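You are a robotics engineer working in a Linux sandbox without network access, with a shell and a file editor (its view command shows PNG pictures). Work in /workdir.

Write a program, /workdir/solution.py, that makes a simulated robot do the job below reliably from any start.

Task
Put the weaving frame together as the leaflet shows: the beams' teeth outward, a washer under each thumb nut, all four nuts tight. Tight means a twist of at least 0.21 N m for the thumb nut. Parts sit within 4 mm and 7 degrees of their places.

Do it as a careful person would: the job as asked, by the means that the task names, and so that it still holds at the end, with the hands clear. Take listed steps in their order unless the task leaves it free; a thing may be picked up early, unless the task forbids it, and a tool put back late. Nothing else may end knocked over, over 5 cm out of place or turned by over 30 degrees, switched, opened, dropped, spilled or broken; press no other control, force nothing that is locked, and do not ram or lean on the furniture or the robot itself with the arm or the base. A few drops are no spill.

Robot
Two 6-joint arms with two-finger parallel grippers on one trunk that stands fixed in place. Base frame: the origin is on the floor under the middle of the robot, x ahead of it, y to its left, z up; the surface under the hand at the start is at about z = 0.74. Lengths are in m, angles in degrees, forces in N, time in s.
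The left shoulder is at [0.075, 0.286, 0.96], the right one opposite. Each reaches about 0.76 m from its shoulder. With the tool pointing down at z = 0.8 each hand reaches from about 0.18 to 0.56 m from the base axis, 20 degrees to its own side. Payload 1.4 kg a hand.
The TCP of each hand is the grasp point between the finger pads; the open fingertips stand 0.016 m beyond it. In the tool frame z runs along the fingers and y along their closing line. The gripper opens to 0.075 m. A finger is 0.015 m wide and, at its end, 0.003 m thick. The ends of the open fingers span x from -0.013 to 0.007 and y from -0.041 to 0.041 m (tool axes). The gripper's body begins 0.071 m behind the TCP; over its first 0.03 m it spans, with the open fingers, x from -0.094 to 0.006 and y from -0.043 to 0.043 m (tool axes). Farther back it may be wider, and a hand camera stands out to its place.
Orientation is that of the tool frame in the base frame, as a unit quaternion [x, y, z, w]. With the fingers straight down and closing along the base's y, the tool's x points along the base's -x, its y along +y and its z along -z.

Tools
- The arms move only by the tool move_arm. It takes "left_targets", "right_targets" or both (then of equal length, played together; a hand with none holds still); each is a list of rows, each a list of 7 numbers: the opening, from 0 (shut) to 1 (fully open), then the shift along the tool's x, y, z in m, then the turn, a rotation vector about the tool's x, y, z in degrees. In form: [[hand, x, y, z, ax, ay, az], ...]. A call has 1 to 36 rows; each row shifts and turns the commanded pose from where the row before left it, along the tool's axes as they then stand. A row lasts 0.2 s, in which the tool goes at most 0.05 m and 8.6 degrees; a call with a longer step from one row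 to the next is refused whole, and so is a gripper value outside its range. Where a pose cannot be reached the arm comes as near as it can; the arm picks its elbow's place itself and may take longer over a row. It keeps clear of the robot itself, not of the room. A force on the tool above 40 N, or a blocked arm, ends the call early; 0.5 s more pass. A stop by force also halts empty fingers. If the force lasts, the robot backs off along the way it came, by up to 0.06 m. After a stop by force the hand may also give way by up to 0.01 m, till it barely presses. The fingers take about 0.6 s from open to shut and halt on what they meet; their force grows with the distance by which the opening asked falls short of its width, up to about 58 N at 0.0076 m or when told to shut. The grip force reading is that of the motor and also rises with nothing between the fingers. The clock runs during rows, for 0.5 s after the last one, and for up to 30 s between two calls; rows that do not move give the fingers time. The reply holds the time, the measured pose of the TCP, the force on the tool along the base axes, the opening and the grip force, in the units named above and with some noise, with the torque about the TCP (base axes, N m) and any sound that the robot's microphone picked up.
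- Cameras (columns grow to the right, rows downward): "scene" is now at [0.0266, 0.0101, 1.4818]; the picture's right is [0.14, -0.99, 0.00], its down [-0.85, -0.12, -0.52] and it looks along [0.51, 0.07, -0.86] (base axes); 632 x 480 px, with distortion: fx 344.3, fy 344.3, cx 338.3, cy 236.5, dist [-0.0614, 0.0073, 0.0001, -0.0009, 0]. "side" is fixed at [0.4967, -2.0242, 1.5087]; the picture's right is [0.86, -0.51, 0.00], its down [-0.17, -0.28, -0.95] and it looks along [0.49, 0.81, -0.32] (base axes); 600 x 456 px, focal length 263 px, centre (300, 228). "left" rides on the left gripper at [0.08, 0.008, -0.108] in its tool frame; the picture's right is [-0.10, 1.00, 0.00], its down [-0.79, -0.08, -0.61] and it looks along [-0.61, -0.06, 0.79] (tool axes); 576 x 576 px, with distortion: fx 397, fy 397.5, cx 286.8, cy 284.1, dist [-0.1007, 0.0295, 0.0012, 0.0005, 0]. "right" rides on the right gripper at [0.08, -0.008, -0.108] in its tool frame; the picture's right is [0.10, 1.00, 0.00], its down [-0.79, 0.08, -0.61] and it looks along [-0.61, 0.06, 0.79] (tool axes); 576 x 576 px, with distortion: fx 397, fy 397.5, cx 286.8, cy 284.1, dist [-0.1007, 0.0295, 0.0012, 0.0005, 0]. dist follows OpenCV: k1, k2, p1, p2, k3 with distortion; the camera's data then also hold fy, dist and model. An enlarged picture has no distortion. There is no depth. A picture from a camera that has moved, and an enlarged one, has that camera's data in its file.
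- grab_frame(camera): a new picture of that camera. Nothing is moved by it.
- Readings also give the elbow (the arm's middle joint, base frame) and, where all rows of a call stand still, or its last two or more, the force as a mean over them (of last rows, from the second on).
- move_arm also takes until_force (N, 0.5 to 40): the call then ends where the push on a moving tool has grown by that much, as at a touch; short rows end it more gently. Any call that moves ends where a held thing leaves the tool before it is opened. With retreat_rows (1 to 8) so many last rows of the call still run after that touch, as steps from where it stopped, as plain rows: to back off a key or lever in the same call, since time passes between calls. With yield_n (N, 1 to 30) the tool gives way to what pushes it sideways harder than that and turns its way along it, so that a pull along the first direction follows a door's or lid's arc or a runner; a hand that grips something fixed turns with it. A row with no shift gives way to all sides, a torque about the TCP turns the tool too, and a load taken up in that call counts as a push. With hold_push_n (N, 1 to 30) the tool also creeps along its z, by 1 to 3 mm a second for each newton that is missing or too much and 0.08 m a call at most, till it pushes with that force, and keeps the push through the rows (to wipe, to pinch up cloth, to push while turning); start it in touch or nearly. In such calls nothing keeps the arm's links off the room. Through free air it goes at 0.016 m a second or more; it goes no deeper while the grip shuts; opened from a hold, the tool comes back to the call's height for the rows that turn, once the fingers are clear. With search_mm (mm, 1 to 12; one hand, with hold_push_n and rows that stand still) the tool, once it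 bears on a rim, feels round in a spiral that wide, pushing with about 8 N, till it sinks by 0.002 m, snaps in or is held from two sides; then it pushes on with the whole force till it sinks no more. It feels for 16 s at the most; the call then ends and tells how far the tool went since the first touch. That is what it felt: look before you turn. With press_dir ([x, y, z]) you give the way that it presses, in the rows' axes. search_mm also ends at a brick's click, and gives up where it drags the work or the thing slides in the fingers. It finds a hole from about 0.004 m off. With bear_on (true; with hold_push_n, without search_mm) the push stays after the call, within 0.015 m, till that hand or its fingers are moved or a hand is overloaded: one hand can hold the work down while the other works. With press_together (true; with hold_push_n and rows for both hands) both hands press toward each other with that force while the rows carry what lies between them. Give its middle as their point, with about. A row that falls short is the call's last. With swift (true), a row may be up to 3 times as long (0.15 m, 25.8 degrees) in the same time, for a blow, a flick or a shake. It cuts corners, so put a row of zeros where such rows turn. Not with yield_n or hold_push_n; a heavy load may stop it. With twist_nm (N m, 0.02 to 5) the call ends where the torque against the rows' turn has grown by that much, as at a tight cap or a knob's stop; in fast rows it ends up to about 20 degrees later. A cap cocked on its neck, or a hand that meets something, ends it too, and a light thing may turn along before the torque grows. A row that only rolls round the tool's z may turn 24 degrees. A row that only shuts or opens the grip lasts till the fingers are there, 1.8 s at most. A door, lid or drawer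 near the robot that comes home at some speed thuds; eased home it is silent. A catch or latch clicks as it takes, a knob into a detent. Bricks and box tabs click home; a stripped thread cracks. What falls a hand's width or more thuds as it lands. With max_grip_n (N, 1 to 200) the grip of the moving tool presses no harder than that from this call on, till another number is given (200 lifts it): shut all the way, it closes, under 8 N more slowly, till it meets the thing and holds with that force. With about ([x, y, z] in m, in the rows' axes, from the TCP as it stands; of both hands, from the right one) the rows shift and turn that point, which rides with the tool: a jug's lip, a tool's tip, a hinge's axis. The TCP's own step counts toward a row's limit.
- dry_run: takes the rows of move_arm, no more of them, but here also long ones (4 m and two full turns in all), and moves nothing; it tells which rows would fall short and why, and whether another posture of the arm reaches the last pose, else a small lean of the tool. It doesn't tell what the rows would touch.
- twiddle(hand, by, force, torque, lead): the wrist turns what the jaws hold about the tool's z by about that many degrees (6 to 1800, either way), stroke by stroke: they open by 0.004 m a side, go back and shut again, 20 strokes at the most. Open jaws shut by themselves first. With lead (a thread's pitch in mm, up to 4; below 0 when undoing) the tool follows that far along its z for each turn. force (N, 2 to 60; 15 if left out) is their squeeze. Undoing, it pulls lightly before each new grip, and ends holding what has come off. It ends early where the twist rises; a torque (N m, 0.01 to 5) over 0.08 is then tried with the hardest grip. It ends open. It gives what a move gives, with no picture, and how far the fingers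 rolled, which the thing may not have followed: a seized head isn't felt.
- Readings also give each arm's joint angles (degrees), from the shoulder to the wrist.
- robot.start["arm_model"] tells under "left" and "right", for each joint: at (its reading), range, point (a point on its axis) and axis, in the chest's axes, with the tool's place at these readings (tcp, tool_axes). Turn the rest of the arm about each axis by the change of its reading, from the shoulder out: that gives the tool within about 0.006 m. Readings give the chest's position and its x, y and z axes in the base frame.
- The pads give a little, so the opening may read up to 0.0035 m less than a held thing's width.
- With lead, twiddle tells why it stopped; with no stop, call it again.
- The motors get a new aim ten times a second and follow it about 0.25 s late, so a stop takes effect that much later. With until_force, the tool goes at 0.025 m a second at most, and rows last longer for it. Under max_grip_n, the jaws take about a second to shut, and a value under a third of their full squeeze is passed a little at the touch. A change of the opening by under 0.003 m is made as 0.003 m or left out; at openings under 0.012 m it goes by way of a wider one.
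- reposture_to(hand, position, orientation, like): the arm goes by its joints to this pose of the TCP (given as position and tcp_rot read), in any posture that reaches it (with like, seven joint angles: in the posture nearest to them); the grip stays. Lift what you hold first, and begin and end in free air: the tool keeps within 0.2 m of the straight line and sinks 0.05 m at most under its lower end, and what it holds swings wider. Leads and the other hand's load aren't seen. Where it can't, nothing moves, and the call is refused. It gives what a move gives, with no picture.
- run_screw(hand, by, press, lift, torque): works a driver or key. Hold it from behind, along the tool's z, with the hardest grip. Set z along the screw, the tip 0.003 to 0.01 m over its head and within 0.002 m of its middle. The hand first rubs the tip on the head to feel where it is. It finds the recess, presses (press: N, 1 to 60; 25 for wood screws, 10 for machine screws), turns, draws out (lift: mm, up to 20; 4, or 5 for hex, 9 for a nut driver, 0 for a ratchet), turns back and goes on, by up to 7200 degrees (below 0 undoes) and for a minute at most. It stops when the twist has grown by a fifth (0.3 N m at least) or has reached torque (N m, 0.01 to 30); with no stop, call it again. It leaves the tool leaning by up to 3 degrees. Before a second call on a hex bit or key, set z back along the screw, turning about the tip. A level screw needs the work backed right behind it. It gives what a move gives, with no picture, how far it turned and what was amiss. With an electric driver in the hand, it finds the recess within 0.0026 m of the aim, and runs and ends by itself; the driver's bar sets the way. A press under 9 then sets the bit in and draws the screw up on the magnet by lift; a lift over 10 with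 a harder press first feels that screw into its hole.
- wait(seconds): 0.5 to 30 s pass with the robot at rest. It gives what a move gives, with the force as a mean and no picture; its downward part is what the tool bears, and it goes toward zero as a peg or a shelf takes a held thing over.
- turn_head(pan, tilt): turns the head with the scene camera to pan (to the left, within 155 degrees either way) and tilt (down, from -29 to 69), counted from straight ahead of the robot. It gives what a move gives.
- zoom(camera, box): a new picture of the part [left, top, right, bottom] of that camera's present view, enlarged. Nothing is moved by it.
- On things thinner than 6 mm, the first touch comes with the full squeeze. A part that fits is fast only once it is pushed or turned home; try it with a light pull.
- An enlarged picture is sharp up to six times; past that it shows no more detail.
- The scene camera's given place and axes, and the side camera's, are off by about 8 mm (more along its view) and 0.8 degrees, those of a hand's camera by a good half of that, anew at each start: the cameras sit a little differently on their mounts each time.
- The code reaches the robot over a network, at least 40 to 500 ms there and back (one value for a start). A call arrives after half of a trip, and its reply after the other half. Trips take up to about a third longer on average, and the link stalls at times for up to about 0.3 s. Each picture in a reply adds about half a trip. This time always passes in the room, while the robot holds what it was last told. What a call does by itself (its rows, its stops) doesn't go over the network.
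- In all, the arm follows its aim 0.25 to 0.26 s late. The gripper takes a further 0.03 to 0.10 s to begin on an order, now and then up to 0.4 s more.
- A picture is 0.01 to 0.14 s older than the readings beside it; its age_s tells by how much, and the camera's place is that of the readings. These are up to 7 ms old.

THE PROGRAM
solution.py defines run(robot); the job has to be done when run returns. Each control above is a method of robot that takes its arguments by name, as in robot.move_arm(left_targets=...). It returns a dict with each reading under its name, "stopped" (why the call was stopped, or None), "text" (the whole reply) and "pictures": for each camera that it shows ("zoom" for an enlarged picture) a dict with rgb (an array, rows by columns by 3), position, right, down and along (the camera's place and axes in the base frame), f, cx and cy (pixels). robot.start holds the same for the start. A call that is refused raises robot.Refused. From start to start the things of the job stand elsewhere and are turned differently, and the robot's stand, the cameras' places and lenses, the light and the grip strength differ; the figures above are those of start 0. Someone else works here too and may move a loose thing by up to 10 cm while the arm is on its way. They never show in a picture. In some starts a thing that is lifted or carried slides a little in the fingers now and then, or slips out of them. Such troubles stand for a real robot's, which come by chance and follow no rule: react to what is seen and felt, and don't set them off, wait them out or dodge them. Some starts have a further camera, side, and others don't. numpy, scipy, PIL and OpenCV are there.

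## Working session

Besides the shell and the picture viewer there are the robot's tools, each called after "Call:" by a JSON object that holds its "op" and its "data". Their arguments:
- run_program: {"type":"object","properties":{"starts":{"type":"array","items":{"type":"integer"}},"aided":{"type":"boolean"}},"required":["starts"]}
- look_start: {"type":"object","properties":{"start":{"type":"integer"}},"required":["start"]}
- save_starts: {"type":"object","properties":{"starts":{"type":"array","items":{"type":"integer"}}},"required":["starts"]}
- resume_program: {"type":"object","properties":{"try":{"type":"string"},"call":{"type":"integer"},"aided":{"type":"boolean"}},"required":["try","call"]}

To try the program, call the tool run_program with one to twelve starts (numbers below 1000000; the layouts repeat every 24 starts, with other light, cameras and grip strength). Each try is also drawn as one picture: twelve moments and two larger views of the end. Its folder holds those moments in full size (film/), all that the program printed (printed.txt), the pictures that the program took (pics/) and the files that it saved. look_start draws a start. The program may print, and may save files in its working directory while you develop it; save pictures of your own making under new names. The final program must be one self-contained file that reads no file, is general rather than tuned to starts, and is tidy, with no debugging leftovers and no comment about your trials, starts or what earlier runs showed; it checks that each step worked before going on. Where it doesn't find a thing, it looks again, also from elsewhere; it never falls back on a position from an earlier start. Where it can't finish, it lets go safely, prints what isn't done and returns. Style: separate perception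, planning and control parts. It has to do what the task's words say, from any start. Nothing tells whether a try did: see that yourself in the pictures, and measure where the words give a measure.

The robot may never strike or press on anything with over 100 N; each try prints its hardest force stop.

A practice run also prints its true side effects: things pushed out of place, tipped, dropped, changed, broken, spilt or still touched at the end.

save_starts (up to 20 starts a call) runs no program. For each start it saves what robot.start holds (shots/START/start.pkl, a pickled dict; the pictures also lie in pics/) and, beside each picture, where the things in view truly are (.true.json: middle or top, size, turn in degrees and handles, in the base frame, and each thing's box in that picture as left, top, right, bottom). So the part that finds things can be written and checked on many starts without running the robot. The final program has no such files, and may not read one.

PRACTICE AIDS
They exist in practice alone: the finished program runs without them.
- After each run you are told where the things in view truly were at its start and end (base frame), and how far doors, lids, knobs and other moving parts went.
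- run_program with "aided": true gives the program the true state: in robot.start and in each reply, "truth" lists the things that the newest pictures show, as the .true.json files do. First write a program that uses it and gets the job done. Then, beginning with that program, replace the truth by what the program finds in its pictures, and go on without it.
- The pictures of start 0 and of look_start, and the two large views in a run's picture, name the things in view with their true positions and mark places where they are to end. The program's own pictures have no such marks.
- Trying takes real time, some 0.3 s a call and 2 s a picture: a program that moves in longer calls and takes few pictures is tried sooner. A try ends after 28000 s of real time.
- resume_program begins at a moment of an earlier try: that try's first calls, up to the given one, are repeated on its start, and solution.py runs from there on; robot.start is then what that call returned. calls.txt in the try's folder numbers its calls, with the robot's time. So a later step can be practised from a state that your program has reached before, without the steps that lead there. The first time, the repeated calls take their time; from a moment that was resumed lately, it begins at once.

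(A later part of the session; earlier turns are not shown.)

```bash
cd /workdir; ls; ls dev src; wc -l src/*.py
```

```text
dev
pics
runs
shots
solution.py
src
start0
dev:
L
R
__pycache__
all7
ba.py
bp.py
build.sh
c1.py
cal11.pkl
cal2.pkl
cal5.pkl
cal9.pkl
calls.py
crop.py
debug.py
ed.py
f1.py
f2.py
fake.py
g1.py
k0.py
lib.py
m1.pkl
m1.py
m2.pkl
m2.py
m3.py
m4.py
m5.py
m6.py
m7.py
m8.py
main1.py
marks
marks.py
meas.py
mos.py
plot.py
raw.py
relook.py
replay.py
rerun.py
reshape.py
resnap.py
resume.txt
resurvey.py
s1.py
scenes
sheet.py
slid.py
surveys.pkl
t1.py
t2.py
t3.py
t4.py
t5.py
t6.py
t7.py
why.py
x1.py
x2.py
x3.py
x4.py
x5.py
x6.py
x7.py

src:
00_head.py
10_geometry.py
20_kit.py
25_world.py
30_vision.py
32_finding.py
34_tracking.py
40_kinematics.py
50_planning.py
60_control.py
65_handling.py
67_screwing.py
70_job.py
    11 src/00_head.py
   192 src/10_geometry.py
   213 src/20_kit.py
   136 src/25_world.py
   315 src/30_vision.py
   198 src/32_finding.py
   253 src/34_tracking.py
   140 src/40_kinematics.py
   350 src/50_planning.py
    94 src/60_control.py
   236 src/65_handling.py
   134 src/67_screwing.py
    89 src/70_job.py
  2361 total
```

```bash
cd /workdir; cat src/00_head.py src/10_geometry.py src/20_kit.py src/25_world.py
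```

```text
"""Puts the weaving frame together: beams, washers, thumb nuts, heddle blocks, heddle bar, comb."""
import contextlib
import functools
import itertools
import math

import cv2
import numpy as np
from scipy.ndimage import minimum_filter
from scipy.spatial import ConvexHull
from scipy.spatial.transform import Rotation
# ======================================================================================
# Geometry
# ======================================================================================
MM = 0.001
EX, EY, EZ = np.eye(3)


def unit(v):
    v = np.asarray(v, float)
    return v / np.maximum(np.linalg.norm(v, axis=-1, keepdims=True), 1e-12)


def rot(vector):
    """Rotation matrix of a rotation vector (radians)."""
    return cv2.Rodrigues(np.asarray(vector, float))[0]


def rot_vector(R):
    return Rotation.from_matrix(R).as_rotvec()


def frame(position=(0, 0, 0), R=None):
    T = np.eye(4)
    T[:3, 3] = position
    if R is not None:
        T[:3, :3] = R
    return T


def turn(axis, degrees):
    return frame(R=rot(unit(axis) * math.radians(degrees)))


def inverse(T):
    return frame(-T[:3, :3].T @ T[:3, 3], T[:3, :3].T)


def apply(T, points):
    return np.asarray(points, float) @ T[:3, :3].T + T[:3, 3]


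def shifted(T, shift):
    return frame(T[:3, 3] + shift, T[:3, :3])


def turned_about(T, point, vector):
    """The pose T turned about a point by a rotation vector, both given in T's parent frame."""
    R = rot(vector)
    return frame(point + R @ (T[:3, 3] - point), R @ T[:3, :3])


def nudged(T, step):
    """The pose T after a step: shift, then turn about its own origin, in the parent's axes."""
    return frame(T[:3, 3] + step[:3], rot(step[3:]) @ T[:3, :3])


def step_between(A, B):
    """The step that takes pose A to pose B."""
    return np.r_[B[:3, 3] - A[:3, 3], rot_vector(B[:3, :3] @ A[:3, :3].T)]


def gap(A, B):
    """Distance (m) and angle (degrees) between two poses."""
    step = step_between(A, B)
    return np.linalg.norm(step[:3]), math.degrees(np.linalg.norm(step[3:]))


def between(A, B, share):
    return nudged(A, step_between(A, B) * share)


def angle_between(u, v):
    return math.degrees(math.acos(np.clip(unit(u) @ unit(v), -1, 1)))


def aligning(u, v):
    """Rotation vector of the shortest turn that takes direction u to direction v."""
    axis = np.cross(unit(u), unit(v))
    return unit(axis) * math.atan2(np.linalg.norm(axis), unit(u) @ unit(v))


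def heading(v):
    return math.degrees(math.atan2(v[1], v[0]))


def wrapped(degrees, period=360.0):
    return (degrees + period / 2) % period - period / 2


def skew(v):
    return np.array([[0, -v[2], v[1]], [v[2], 0, -v[0]], [-v[1], v[0], 0]])


def rectangle(x0, x1, y0, y1):
    return np.array([[x0, y0], [x1, y0], [x1, y1], [x0, y1]], float)


def polygon(radius, corners, centre=(0, 0), phase=0.0):
    a = (np.arange(corners) + phase) * 2 * math.pi / corners
    return np.c_[np.cos(a), np.sin(a)] * radius + centre


class Solid:
    """A convex body, as its corners and the planes (normal, offset) that bound it."""

    def __init__(self, corners):
        self.corners = np.asarray(corners, float)
        planes = ConvexHull(self.corners).equations
        self.planes = planes[np.unique(np.round(planes, 6), axis=0, return_index=True)[1]]
        self.centre = (self.corners.min(0) + self.corners.max(0)) / 2
        self.radius = np.linalg.norm(self.corners - self.centre, axis=1).max()

    def distance(self, points):
        """Lower bound of each point's distance from the solid; negative inside."""
        return (points @ self.planes[:, :3].T + self.planes[:, 3]).max(1)

    def blocks(self, points, eye, grow):
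        """Which lines of sight from the points to the eye pass through the solid."""
        at_point = points @ self.planes[:, :3].T + self.planes[:, 3] - grow
        at_eye = self.planes[:, :3] @ eye + self.planes[:, 3] - grow
        fall = at_point - at_eye
        cross = at_point / np.where(np.abs(fall) < 1e-12, 1e-12, fall)
        enter = np.where(fall >= 0, cross, 0).max(1)
        leave = np.where(fall < 0, cross, 1).min(1)
        return np.maximum(enter, 0) < np.minimum(leave, 1)


class Shape:
    """A rigid shape: edges to be matched in pictures, and convex solids that hide and collide.

    Its builders take millimetres. An edge has two ends, the normals of its two faces, a weight,
    and a kind: a CREASE shows with either face, a ROUND one only on the outline.
    """
    CREASE, ROUND = 0, 1

    def __init__(self):
        self.solids, self._edges, self._teeth = [], [], []

    def edge(self, a, b, first, second, kind=CREASE, weight=1.0):
        if weight > 0:
            self._edges.append(np.r_[np.asarray(a) * MM, np.asarray(b) * MM, first, second, kind, weight])

    def solid(self, corners):
        self.solids.append(Solid(np.asarray(corners, float) * MM))

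    def prism(self, outline, z0, z1, axes=np.eye(3), kind=CREASE, weights=(1, 1, 1), solid=True, ends=CREASE):
        """An outline (anticlockwise) drawn out along z; weights are for its foot, side and top edges."""
        low = np.c_[outline, np.full(len(outline), z0)] @ axes.T
        high = np.c_[outline, np.full(len(outline), z1)] @ axes.T
        up = axes[:, 2]
        sides = unit(np.cross(np.roll(low, -1, 0) - low, up))
        for i in range(len(outline)):
            j = (i + 1) % len(outline)
            self.edge(low[i], low[j], sides[i], -up, ends, weights[0])
            self.edge(low[i], high[i], sides[i], sides[i - 1], kind, weights[1])
            self.edge(high[i], high[j], sides[i], up, ends, weights[2])
        if solid:
            self.solid(np.r_[low, high])

    def box(self, x0, x1, y0, y1, z0, z1, weights=(1, 1, 1)):
        self.prism(rectangle(x0, x1, y0, y1), z0, z1, weights=weights)

    def cylinder(self, radius, z0, z1, centre=(0, 0), axes=np.eye(3), weights=(1, 1, 1), ends=CREASE):
        self.prism(polygon(radius, 36, centre), z0, z1, axes, self.ROUND, weights, False, ends)
        outline = polygon(radius, 12, centre)
        self.solid(np.r_[np.c_[outline, np.full(12, z0)], np.c_[outline, np.full(12, z1)]] @ axes.T)

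    def teeth(self, middles, half_width, *extent, weights):
        """A row of boxes along x. One is easily taken for another, so they only count in a close fit."""
        first = len(self._edges)
        for x in middles:
            self.box(x - half_width, x + half_width, *extent, weights)
        self._teeth += range(first, len(self._edges))

    def rim(self, outline, z, facing=1, weight=1.0):
        """The rim of a hole in a face that looks up or down."""
        points = np.c_[outline, np.full(len(outline), z)]
        for a, b in zip(points, np.roll(points, -1, 0)):
            self.edge(a, b, EZ * facing, EZ * facing, weight=weight)

    def finished(self):
        table = np.array(self._edges).reshape(-1, 14)
        self.a, self.b, self.first, self.second = (table[:, i:i + 3] for i in (0, 3, 6, 9))
        self.round, self.weight = table[:, 12] == self.ROUND, table[:, 13]
        self.distinct = ~np.isin(np.arange(len(table)), self._teeth)
        self.corners = np.concatenate([s.corners for s in self.solids])
        self.centre = (self.corners.min(0) + self.corners.max(0)) / 2
        self.radius = np.linalg.norm(self.corners - self.centre, axis=1).max()
        return self

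    def distance(self, points):
        return np.min([s.distance(points) for s in self.solids], axis=0)
# ======================================================================================
# The kit and the gripper: shapes, places in the finished frame, and ways to hold each part
# ======================================================================================
ALONG_X = np.array([[0, 0, 1.0], [1, 0, 0], [0, 1, 0]])   # an outline in (y, z), drawn out along x
DOWN = np.diag([-1.0, 1.0, -1.0])                         # fingers down, camera toward the robot
BOARD_HALF = np.array([0.1545, 0.4191])
BOARD_THICKNESS = 0.009
FINGER_END = np.array([[6.5, -16], [6, 16], [-4, 16], [-36, -16]])   # its inner face, tool x and z, mm


def at(x=0.0, y=0.0, z=0.0, yaw=0.0):
    """A pose from millimetres and degrees."""
    return frame(np.array([x, y, z]) * MM) @ turn(EZ, yaw)


def board_shape():
    s = Shape()
    s.box(-154.5, 154.5, -419.1, 419.1, -9, 0, (0.3, 0.3, 1))
    s.box(88, 132, -395, -175, 0, 16, (0.3, 1, 1))
    for y in (-200, -270):
        s.rim(rectangle(103.4, 116.6, y - 6.6, y + 6.6), 16)
    s.box(31, 39, -382, -182.5, 0, 7.8, (0.3, 1, 1))
    for side in (-1, 1):
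        s.box(side * 45 - 5, side * 45 + 5, 180, 297, 0, 10, (0.3, 1, 1))
        for y in (205, 275):
            s.box(side * 90 - 4, side * 90 + 4, y - 4, y + 4, 0, 10, (0, 0, 0))
        s.box(side * 78 - 4, side * 78 + 4, 334.5, 365.5, 0, 11, (0.3, 0.5, 0.5))
        for y in (336.7, 355.6):
            s.box(side * 78 - 4, side * 78 + 4, y, y + 7.7, 11, 19, (0, 0.5, 0.5))
    return s


def base_shape():
    s = Shape()
    half = [[-88, -130], [-62, -130], [-62, 24], [62, 24], [62, -130], [88, -130]]
    rest = [[88, 130], [62, 130], [62, 56], [-62, 56], [-62, 130], [-88, 130]]
    s.prism(np.array(half + rest, float), 0, 20, weights=(0.3, 1, 1), solid=False)
    s.box(-88, 88, 24, 56, 0, 20, (0, 0, 0))
    s.rim(rectangle(-15.6, 15.6, 35.5, 44.5), 20)
    for x in (-75, 75):
        s.box(x - 13, x + 13, -130, 130, 0, 20, (0, 0, 0))
        s.rim(rectangle(x - 6.45, x + 6.45, -36.45, -23.55), 20)
        for y in (-110, 110):
            s.cylinder(3, 20, 53, (x, y), weights=(0, 1, 0.3))
    return s


def beam_shape():
    s = Shape()
    s.box(-97.8, 97.8, -12.9, 12.9, 0, 16, (0.5, 1, 1))
    for x in (-75, 75):
        s.rim(polygon(3.65, 24, (x, 0)), 16, weight=2)
    s.teeth(range(-56, 57, 8), 1.9, -22.8, -12, 8.4, 16, weights=(0.3, 0.3, 0.5))
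    return s


def washer_shape():
    s = Shape()
    s.cylinder(11, 0, 4, weights=(0.7, 1, 1))
    s.rim(polygon(3.6, 24), 4)
    return s


def nut_shape():
    s = Shape()
    s.prism(polygon(15, 12), 5, 14, weights=(0.7, 0.3, 1))
    s.cylinder(8, 0, 5, weights=(0.5, 0.3, 0))
    s.rim(polygon(3.2, 24), 14, weight=2)
    return s


def block_shape():
    s = Shape()
    outline = [[-15, 12], [15, 12], [15, 46], [5.75, 46], [5.75, 32], [-5.75, 32], [-5.75, 46], [-15, 46]]
    s.prism(np.array(outline, float), -10, 10, ALONG_X, solid=False)
    s.box(-10, 10, -15, 15, 12, 32, (0, 0, 0))
    s.box(-10, 10, -15, -5.75, 12, 46, (0, 0, 0))
    s.box(-10, 10, 5.75, 15, 12, 46, (0, 0, 0))
    s.box(-5.9, 5.9, -5.9, 5.9, 0, 13, (0.3, 1, 0))
    return s


def bar_shape():
    s = Shape()
    s.cylinder(10.7, -63, 63, axes=ALONG_X, weights=(1, 0.6, 1), ends=s.ROUND)   # its painted rings look like creases
    s.cylinder(5, -94, 94, axes=ALONG_X, weights=(2, 0.6, 2))
    return s


def comb_shape():
    s = Shape()
    s.box(-13, 13, -2, 2, 0, 2, (0, 0, 0))
    s.box(-15, 15, -3.8, 3.8, 1.8, 42, (1, 1, 0))
    s.box(-25.5, 25.5, -3.8, 3.8, 41, 51)
    s.teeth(range(-16, 17, 8), 1.65, -2.8, 2.8, 50, 74, weights=(0, 0.5, 0.5))
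    for x in (-24, 24):
        s.box(x - 1.65, x + 1.65, -2.8, 2.8, 50, 74, (0, 0.5, 0.5))
    return s


@functools.lru_cache(maxsize=None)
def gripper_shape(opening_mm):
    """The hand in the tool frame: the ends of both fingers first, then the rest."""
    s = Shape()
    inner = opening_mm / 2
    sections = [(16, -4, 6, 2.6), (-16, -36, 6.5, 6.5), (-60, -88, 7, 20)]   # z, x from, x to, thickness
    for pair in (sections[:2], sections[1:]):
        for side in (-1, 1):
            s.solid([[x, side * (inner + y), z] for z, *xs, thick in pair for x in xs for y in (0, thick)])
    reach = max(inner + 22, 50)
    s.box(-95, 9, -reach, reach, -110, -60, (0, 0, 0))
    s.cylinder(40, -205, -110, (-44, 0), weights=(0, 0, 0))
    return s.finished()


def pinch(point, width, tilts, closing=EY, pad=None, bite=None, cost=0.0):
    """Grasps (tool pose in the part's frame, width, cost) about a point of the part, tilted about the closing line.

    The point comes to a given spot of the pads, or to their middle at `bite` above their lowest corner.
    """
    grasps = []
    for tilt in tilts:
        lean = turn(EY, -tilt)
        spot = pad
        if bite is not None:
            outline = apply(lean, np.insert(FINGER_END, 1, 0, axis=1))[:, [0, 2]]
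            level = outline[:, 1].max() - bite
            cuts = [a + (b - a) * (level - a[1]) / (b[1] - a[1]) for a, b in zip(outline, np.roll(outline, -1, 0))
                    if (a[1] > level) != (b[1] > level)]
            spot = apply(inverse(lean), np.insert(np.mean(cuts, 0), 1, 0))[[0, 2]]
        axes = frame(np.array(point) * MM, np.c_[np.cross(closing, -EZ), closing, -EZ])
        grasps.append((axes @ lean @ at(-spot[0], 0, -spot[1]), width * MM, cost))
    return grasps


def touches(tilts):
    """Tool poses in which the shut fingers' lowest point is at the origin."""
    return np.array([pose for pose, _, _ in pinch((0, 0, 0), 0, tilts, bite=0.1)])


class Kind:
    """What all parts of one sort have in common.

    Colours are ranges of log(red/green), log(blue/green) and log(green), with the board's colour as white:
    its own colour first, then what it looks like with a sheen.
    """

    def __init__(self, name, shape, colours=(), spins=(np.eye(4),), rests=(np.eye(4),), grasps=(), holders=(),
                 places=(), entries=(0,), thread=0, axis=None, keys=((0, 0, 0),), contrast=0.6):
        self.name, self.shape = name, shape.finished()
        self.colours = np.array(colours, float).reshape(-1, 3, 2)
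        self.contrast = contrast       # the share of its edges that a picture usually shows
        self.spins = np.array(spins)   # turns that leave it looking the same
        self.axis = axis               # of a round part
        self.rests = rests             # how it can lie on a flat top at z = 0
        self.holders = holders         # where the board has a seat for it, in the board's frame
        self.places = places           # where it belongs, in the base's frame
        self.entries = np.array(entries) * MM   # how far above its place it meets a stud, a step or a socket
        self.thread = thread * MM               # how far it has to be screwed down
        self.keys = np.array(keys) * MM   # its points that have to meet the studs or sockets
        self.grasps, self.widths, self.costs = (np.array([grasp[i] for grasp in grasps]) for i in range(3))

    def nearest(self, pose, like):
        """Of the poses that look the same as `pose`, the one nearest to `like`."""
        if self.axis is not None:
            axis, other = pose[:3, :3] @ self.axis, like[:3, :3] @ self.axis
            if self.axis @ EZ == 0 and axis @ other < 0:
                axis = -axis
            return frame(pose[:3, 3], rot(aligning(other, axis)) @ like[:3, :3])
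        poses = pose @ self.spins
        return poses[np.einsum("nij,ij->n", poses[:, :3, :3], like[:3, :3]).argmax()]


def about(axis, step):
    return [turn(axis, angle) for angle in range(0, 360, step)]


LEANS = (-20, -10, 0, 10, 20, 28, 35, 42, 48)
ALL_ROUND = [lean + quarter * 90 for quarter in range(-2, 2) for lean in (0, 12, 24, 35, 45, 55, 66, 78)]
STUDS = [(75, 110), (75, -110), (-75, 110), (-75, -110)]
BOARD = Kind("board", board_shape())
BASE = Kind("base", base_shape(), [0.04, 0.22, -0.32, -0.05, -1.2, 0.1], holders=[at(10)], contrast=0.82)
BEAM = Kind("beam", beam_shape(), [0.24, 0.65, -0.6, -0.04, -1.9, 0],
            holders=[at(0, 205, 10), at(0, 275, 10)], places=[at(0, -110, 20), at(0, 110, 20, 180)],
            contrast=0.85, entries=(34, 16), keys=[(75, 0, 0), (-75, 0, 0)],
            grasps=[g for side in (1, -1) for g in pinch((0, -5, 10), 35.7, LEANS, EY * side, bite=8)])
WASHER = Kind("washer", washer_shape(), [-0.2, 0.05, 0.1, 0.36, -2.2, -0.5] + [-0.4, 0.3, -0.1, 0.6, -4, -1.6],
              about(EZ, 15), axis=EZ,
              holders=[at(35, y, 7.8) for y in (-200, -255, -310, -365)], places=[at(x, y, 36) for x, y in STUDS],
              contrast=0.82, entries=(18,), grasps=pinch((0, 0, 3), 22, LEANS[1:-2], bite=2.3))
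NUT = Kind("nut", nut_shape(),
           [-0.2, 0.35, -1.6, -0.34, -1.6, 0.6] + [-0.3, 0, -0.5, -0.14, 0, 0.6] + [-0.3, -0.06, 0.16, 0.4, 0, 0.6],
           about(EZ, 30), axis=EZ,
           places=[at(x, y, 40) for x, y in STUDS], entries=(14,), thread=6,
           grasps=[(turn(EZ, 15) @ pose, *rest) for pose, *rest in pinch((0, 0, 9.5), 29, LEANS, bite=6.5)])
BLOCK = Kind("block", block_shape(),
             [-2, -0.48, 0, 0.4, -2, 0.3] + [-0.6, -0.28, 0.18, 0.35, -0.25, 0.3], about(EZ, 180),
             rests=[at(), at(z=10) @ turn(EY, 90), at(z=15) @ turn(EX, 90), at(z=46) @ turn(EX, 180)],
             holders=[at(110, -200, 4), at(110, -270, 4)], places=[at(75, -30, 8), at(-75, -30, 8)], entries=(12,),
             grasps=pinch((0, 0, 28), 30, ALL_ROUND, pad=(1, 10)) + pinch((0, 0, 26), 20, ALL_ROUND, EX, pad=(1, 10))
             + pinch((0, 0, 28), 30, ALL_ROUND, pad=(1, 18.5), cost=1)
             + pinch((0, 0, 24), 20, [tilt for tilt in ALL_ROUND if abs(tilt) > 40], EX, pad=(1, 21), cost=1))
BAR = Kind("bar", bar_shape(), [0.13, 0.5, -0.3, 0.1, -2.3, -0.45],
           [a @ b for a in about(EX, 15) for b in about(EZ, 180)], axis=EX, rests=[at(z=11)],
           holders=[at(0, 350, 16)], places=[at(0, -30, 45)], entries=(14,), keys=[(75, 0, 0), (-75, 0, 0)],
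           grasps=pinch((0, 0, 0), 22, LEANS, bite=7))
COMB = Kind("comb", comb_shape(), [0.5, 2, -0.1, 0.4, -2.6, -0.3], about(EZ, 180),
            rests=[at(), at(z=3.7) @ turn(EX, 90)], holders=[at(110, -360, 3)], places=[at(0, 40, 5)],
            entries=(15,), keys=[(15, 0, 0), (-15, 0, 0)],
            grasps=pinch((0, 0, 46), 7.4, LEANS, pad=(0, 8)) + [
                g for pad in ((1, 10), (4, 14.2), (-2.5, 14.2))
                for g in pinch((0, 0, 46), 51, ALL_ROUND[5:-4], EX, pad=pad)])
STEPS = (BEAM, WASHER, NUT, BLOCK, BAR, COMB)   # in the leaflet's order
# ======================================================================================
# What is known of the bench: bodies and the height of everything
# ======================================================================================
BOARD_TOP = 0.749
BENCH_TOP = BOARD_TOP - BOARD_THICKNESS


def spread_of(shift_mm, turn_degrees):
    """The covariance of a pose from standard deviations, one for all axes or one for each."""
    return np.diag(np.r_[np.broadcast_to(shift_mm, 3) * MM, np.radians(np.broadcast_to(turn_degrees, 3))] ** 2)


def lying_spread(shift_mm, yaw_degrees):
    """The covariance of a pose that is known to lie flat at a known height."""
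    return spread_of((shift_mm, shift_mm, 0.05), (0.03, 0.03, yaw_degrees))


class Body:
    """One real thing. It lies loose, or a carrier (an arm, the base) has it at a pose in its own frame."""

    def __init__(self, kind, pose, level=True):
        self.kind, self.carrier, self.local, self.level = kind, None, pose, level
        self.spread = lying_spread(1, 1.5) if level else spread_of(1.5, 4)
        self.place = None   # which of its kind's places it fills
        self.tight = False

    @property
    def pose(self):
        return self.local if self.carrier is None else self.carrier.pose @ self.local

    @property
    def middle(self):
        return apply(self.pose, self.kind.shape.centre)

    def put(self, pose, carrier=None):
        self.carrier, self.local = carrier, pose if carrier is None else inverse(carrier.pose) @ pose

    def set_loose(self):
        self.put(self.pose)
        self.place, self.tight = None, False


class Terrain:
    """A map of the heights over the bench."""
    CELL = 1.5 * MM
    CORNER, SIZE = np.array([-0.05, -0.95]), (800, 1300)

    def __init__(self, heights=None):
        self.heights = np.full(self.SIZE, BENCH_TOP, np.float32) if heights is None else heights

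    @classmethod
    def columns(cls, shape, T):
        """For each solid of a shape: the cells that it covers, and its lowest and highest points there."""
        for solid in shape.solids:
            corners = (apply(T, solid.corners)[:, :2] - cls.CORNER) / cls.CELL
            low, high = np.maximum(corners.min(0), 0), np.minimum(corners.max(0) + 1, cls.SIZE)
            cells = np.mgrid[int(low[0]):max(int(high[0]), 0), int(low[1]):max(int(high[1]), 0)].reshape(2, -1).T
            normals = solid.planes[:, :3] @ T[:3, :3].T
            rise = np.where(np.abs(normals[:, 2]) < 1e-6, 1e-6, normals[:, 2])
            z = (normals @ T[:3, 3] - solid.planes[:, 3] - (cells * cls.CELL + cls.CORNER) @ normals[:, :2].T) / rise
            bottom, top = z[:, rise < 0].max(1), z[:, rise > 0].min(1)
            yield cells[bottom < top], bottom[bottom < top], top[bottom < top]

    @classmethod
    def underside(cls, shape, T):
        return np.concatenate([np.c_[cells * cls.CELL + cls.CORNER, bottom] for cells, bottom, _ in cls.columns(shape, T)])

    def with_bodies(self, bodies):
        heights = self.heights.copy()
        for body in bodies:
            for cells, _, top in self.columns(body.kind.shape, body.pose):
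                heights[tuple(cells.T)] = np.maximum(heights[tuple(cells.T)], top)
        return Terrain(heights)

    def grown(self, margin):
        """The map with everything wider by a margin, or narrower if that is negative."""
        size = 2 * int(round(abs(margin) / self.CELL)) + 1
        kernel = cv2.getStructuringElement(cv2.MORPH_ELLIPSE, (size, size))
        return Terrain((cv2.dilate if margin > 0 else cv2.erode)(self.heights, kernel))

    def height(self, points):
        cells = np.round((points[..., :2] - self.CORNER) / self.CELL).astype(int)
        return self.heights[np.clip(cells[..., 0], 0, self.SIZE[0] - 1), np.clip(cells[..., 1], 0, self.SIZE[1] - 1)]

    def clearance(self, points):
        """How far the lowest of some points (..., n, 3) stays above the map."""
        return (points[..., 2] - self.height(points)).min(-1)


class Scene:
    """The board, the base and the parts as last seen, and what else stands on the bench."""

    def __init__(self):
        self.board = self.base = None
        self.parts = []
        self.surroundings = Terrain()

    def loose(self, kind=None):
        return [p for p in self.parts if p.carrier is None and kind in (None, p.kind)]

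    def seated(self, kind=None):
        return [p for p in self.parts if p.place is not None and kind in (None, p.kind)]

    def vacant(self, kind):
        return [i for i in range(len(kind.places)) if all(p.place != i for p in self.seated(kind))]

    def place_pose(self, kind, place):
        return self.base.pose @ kind.places[place]

    def missing(self, kind):
        return len(kind.places) - sum(part.kind is kind for part in self.parts)

    def seat(self, part):
        """Counts a part as seated if it is seen to sit in a vacant place; returns whether it does."""
        kind = part.kind
        for place in self.vacant(kind):
            sideways, heights, angle = offset_from(kind, part.pose, self.place_pose(kind, place))
            if sideways < 3.5 * MM and -6 * MM < heights.min() and heights.max() < kind.thread + 2.5 * MM and angle < 5:
                seen = inverse(self.base.pose) @ kind.nearest(part.pose, self.place_pose(kind, place))
                height = kind.places[place][2, 3] + np.clip(heights.max(), 0, kind.thread)
                flats = inverse(self.base.pose) @ part.pose if kind is NUT else seen
                part.carrier, part.local = self.base, at(*seen[:2, 3] / MM, height / MM, heading(flats[:3, 0]))
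                part.place, part.level = place, False
                return True
        return False

    def terrain(self, without=()):
        bodies = [self.board, self.base] + self.loose() + self.seated()
        return self.surroundings.with_bodies([b for b in bodies if b is not None and b not in without])


def offset_from(kind, pose, goal):
    """How far a part is from a goal: its key points' largest distance sideways, their heights, its angle."""
    goal = kind.nearest(goal, pose)
    apart = apply(pose, kind.keys) - apply(goal, kind.keys)
    return np.linalg.norm(apart[:, :2], axis=1).max(), apart[:, 2], gap(pose, goal)[1]
```

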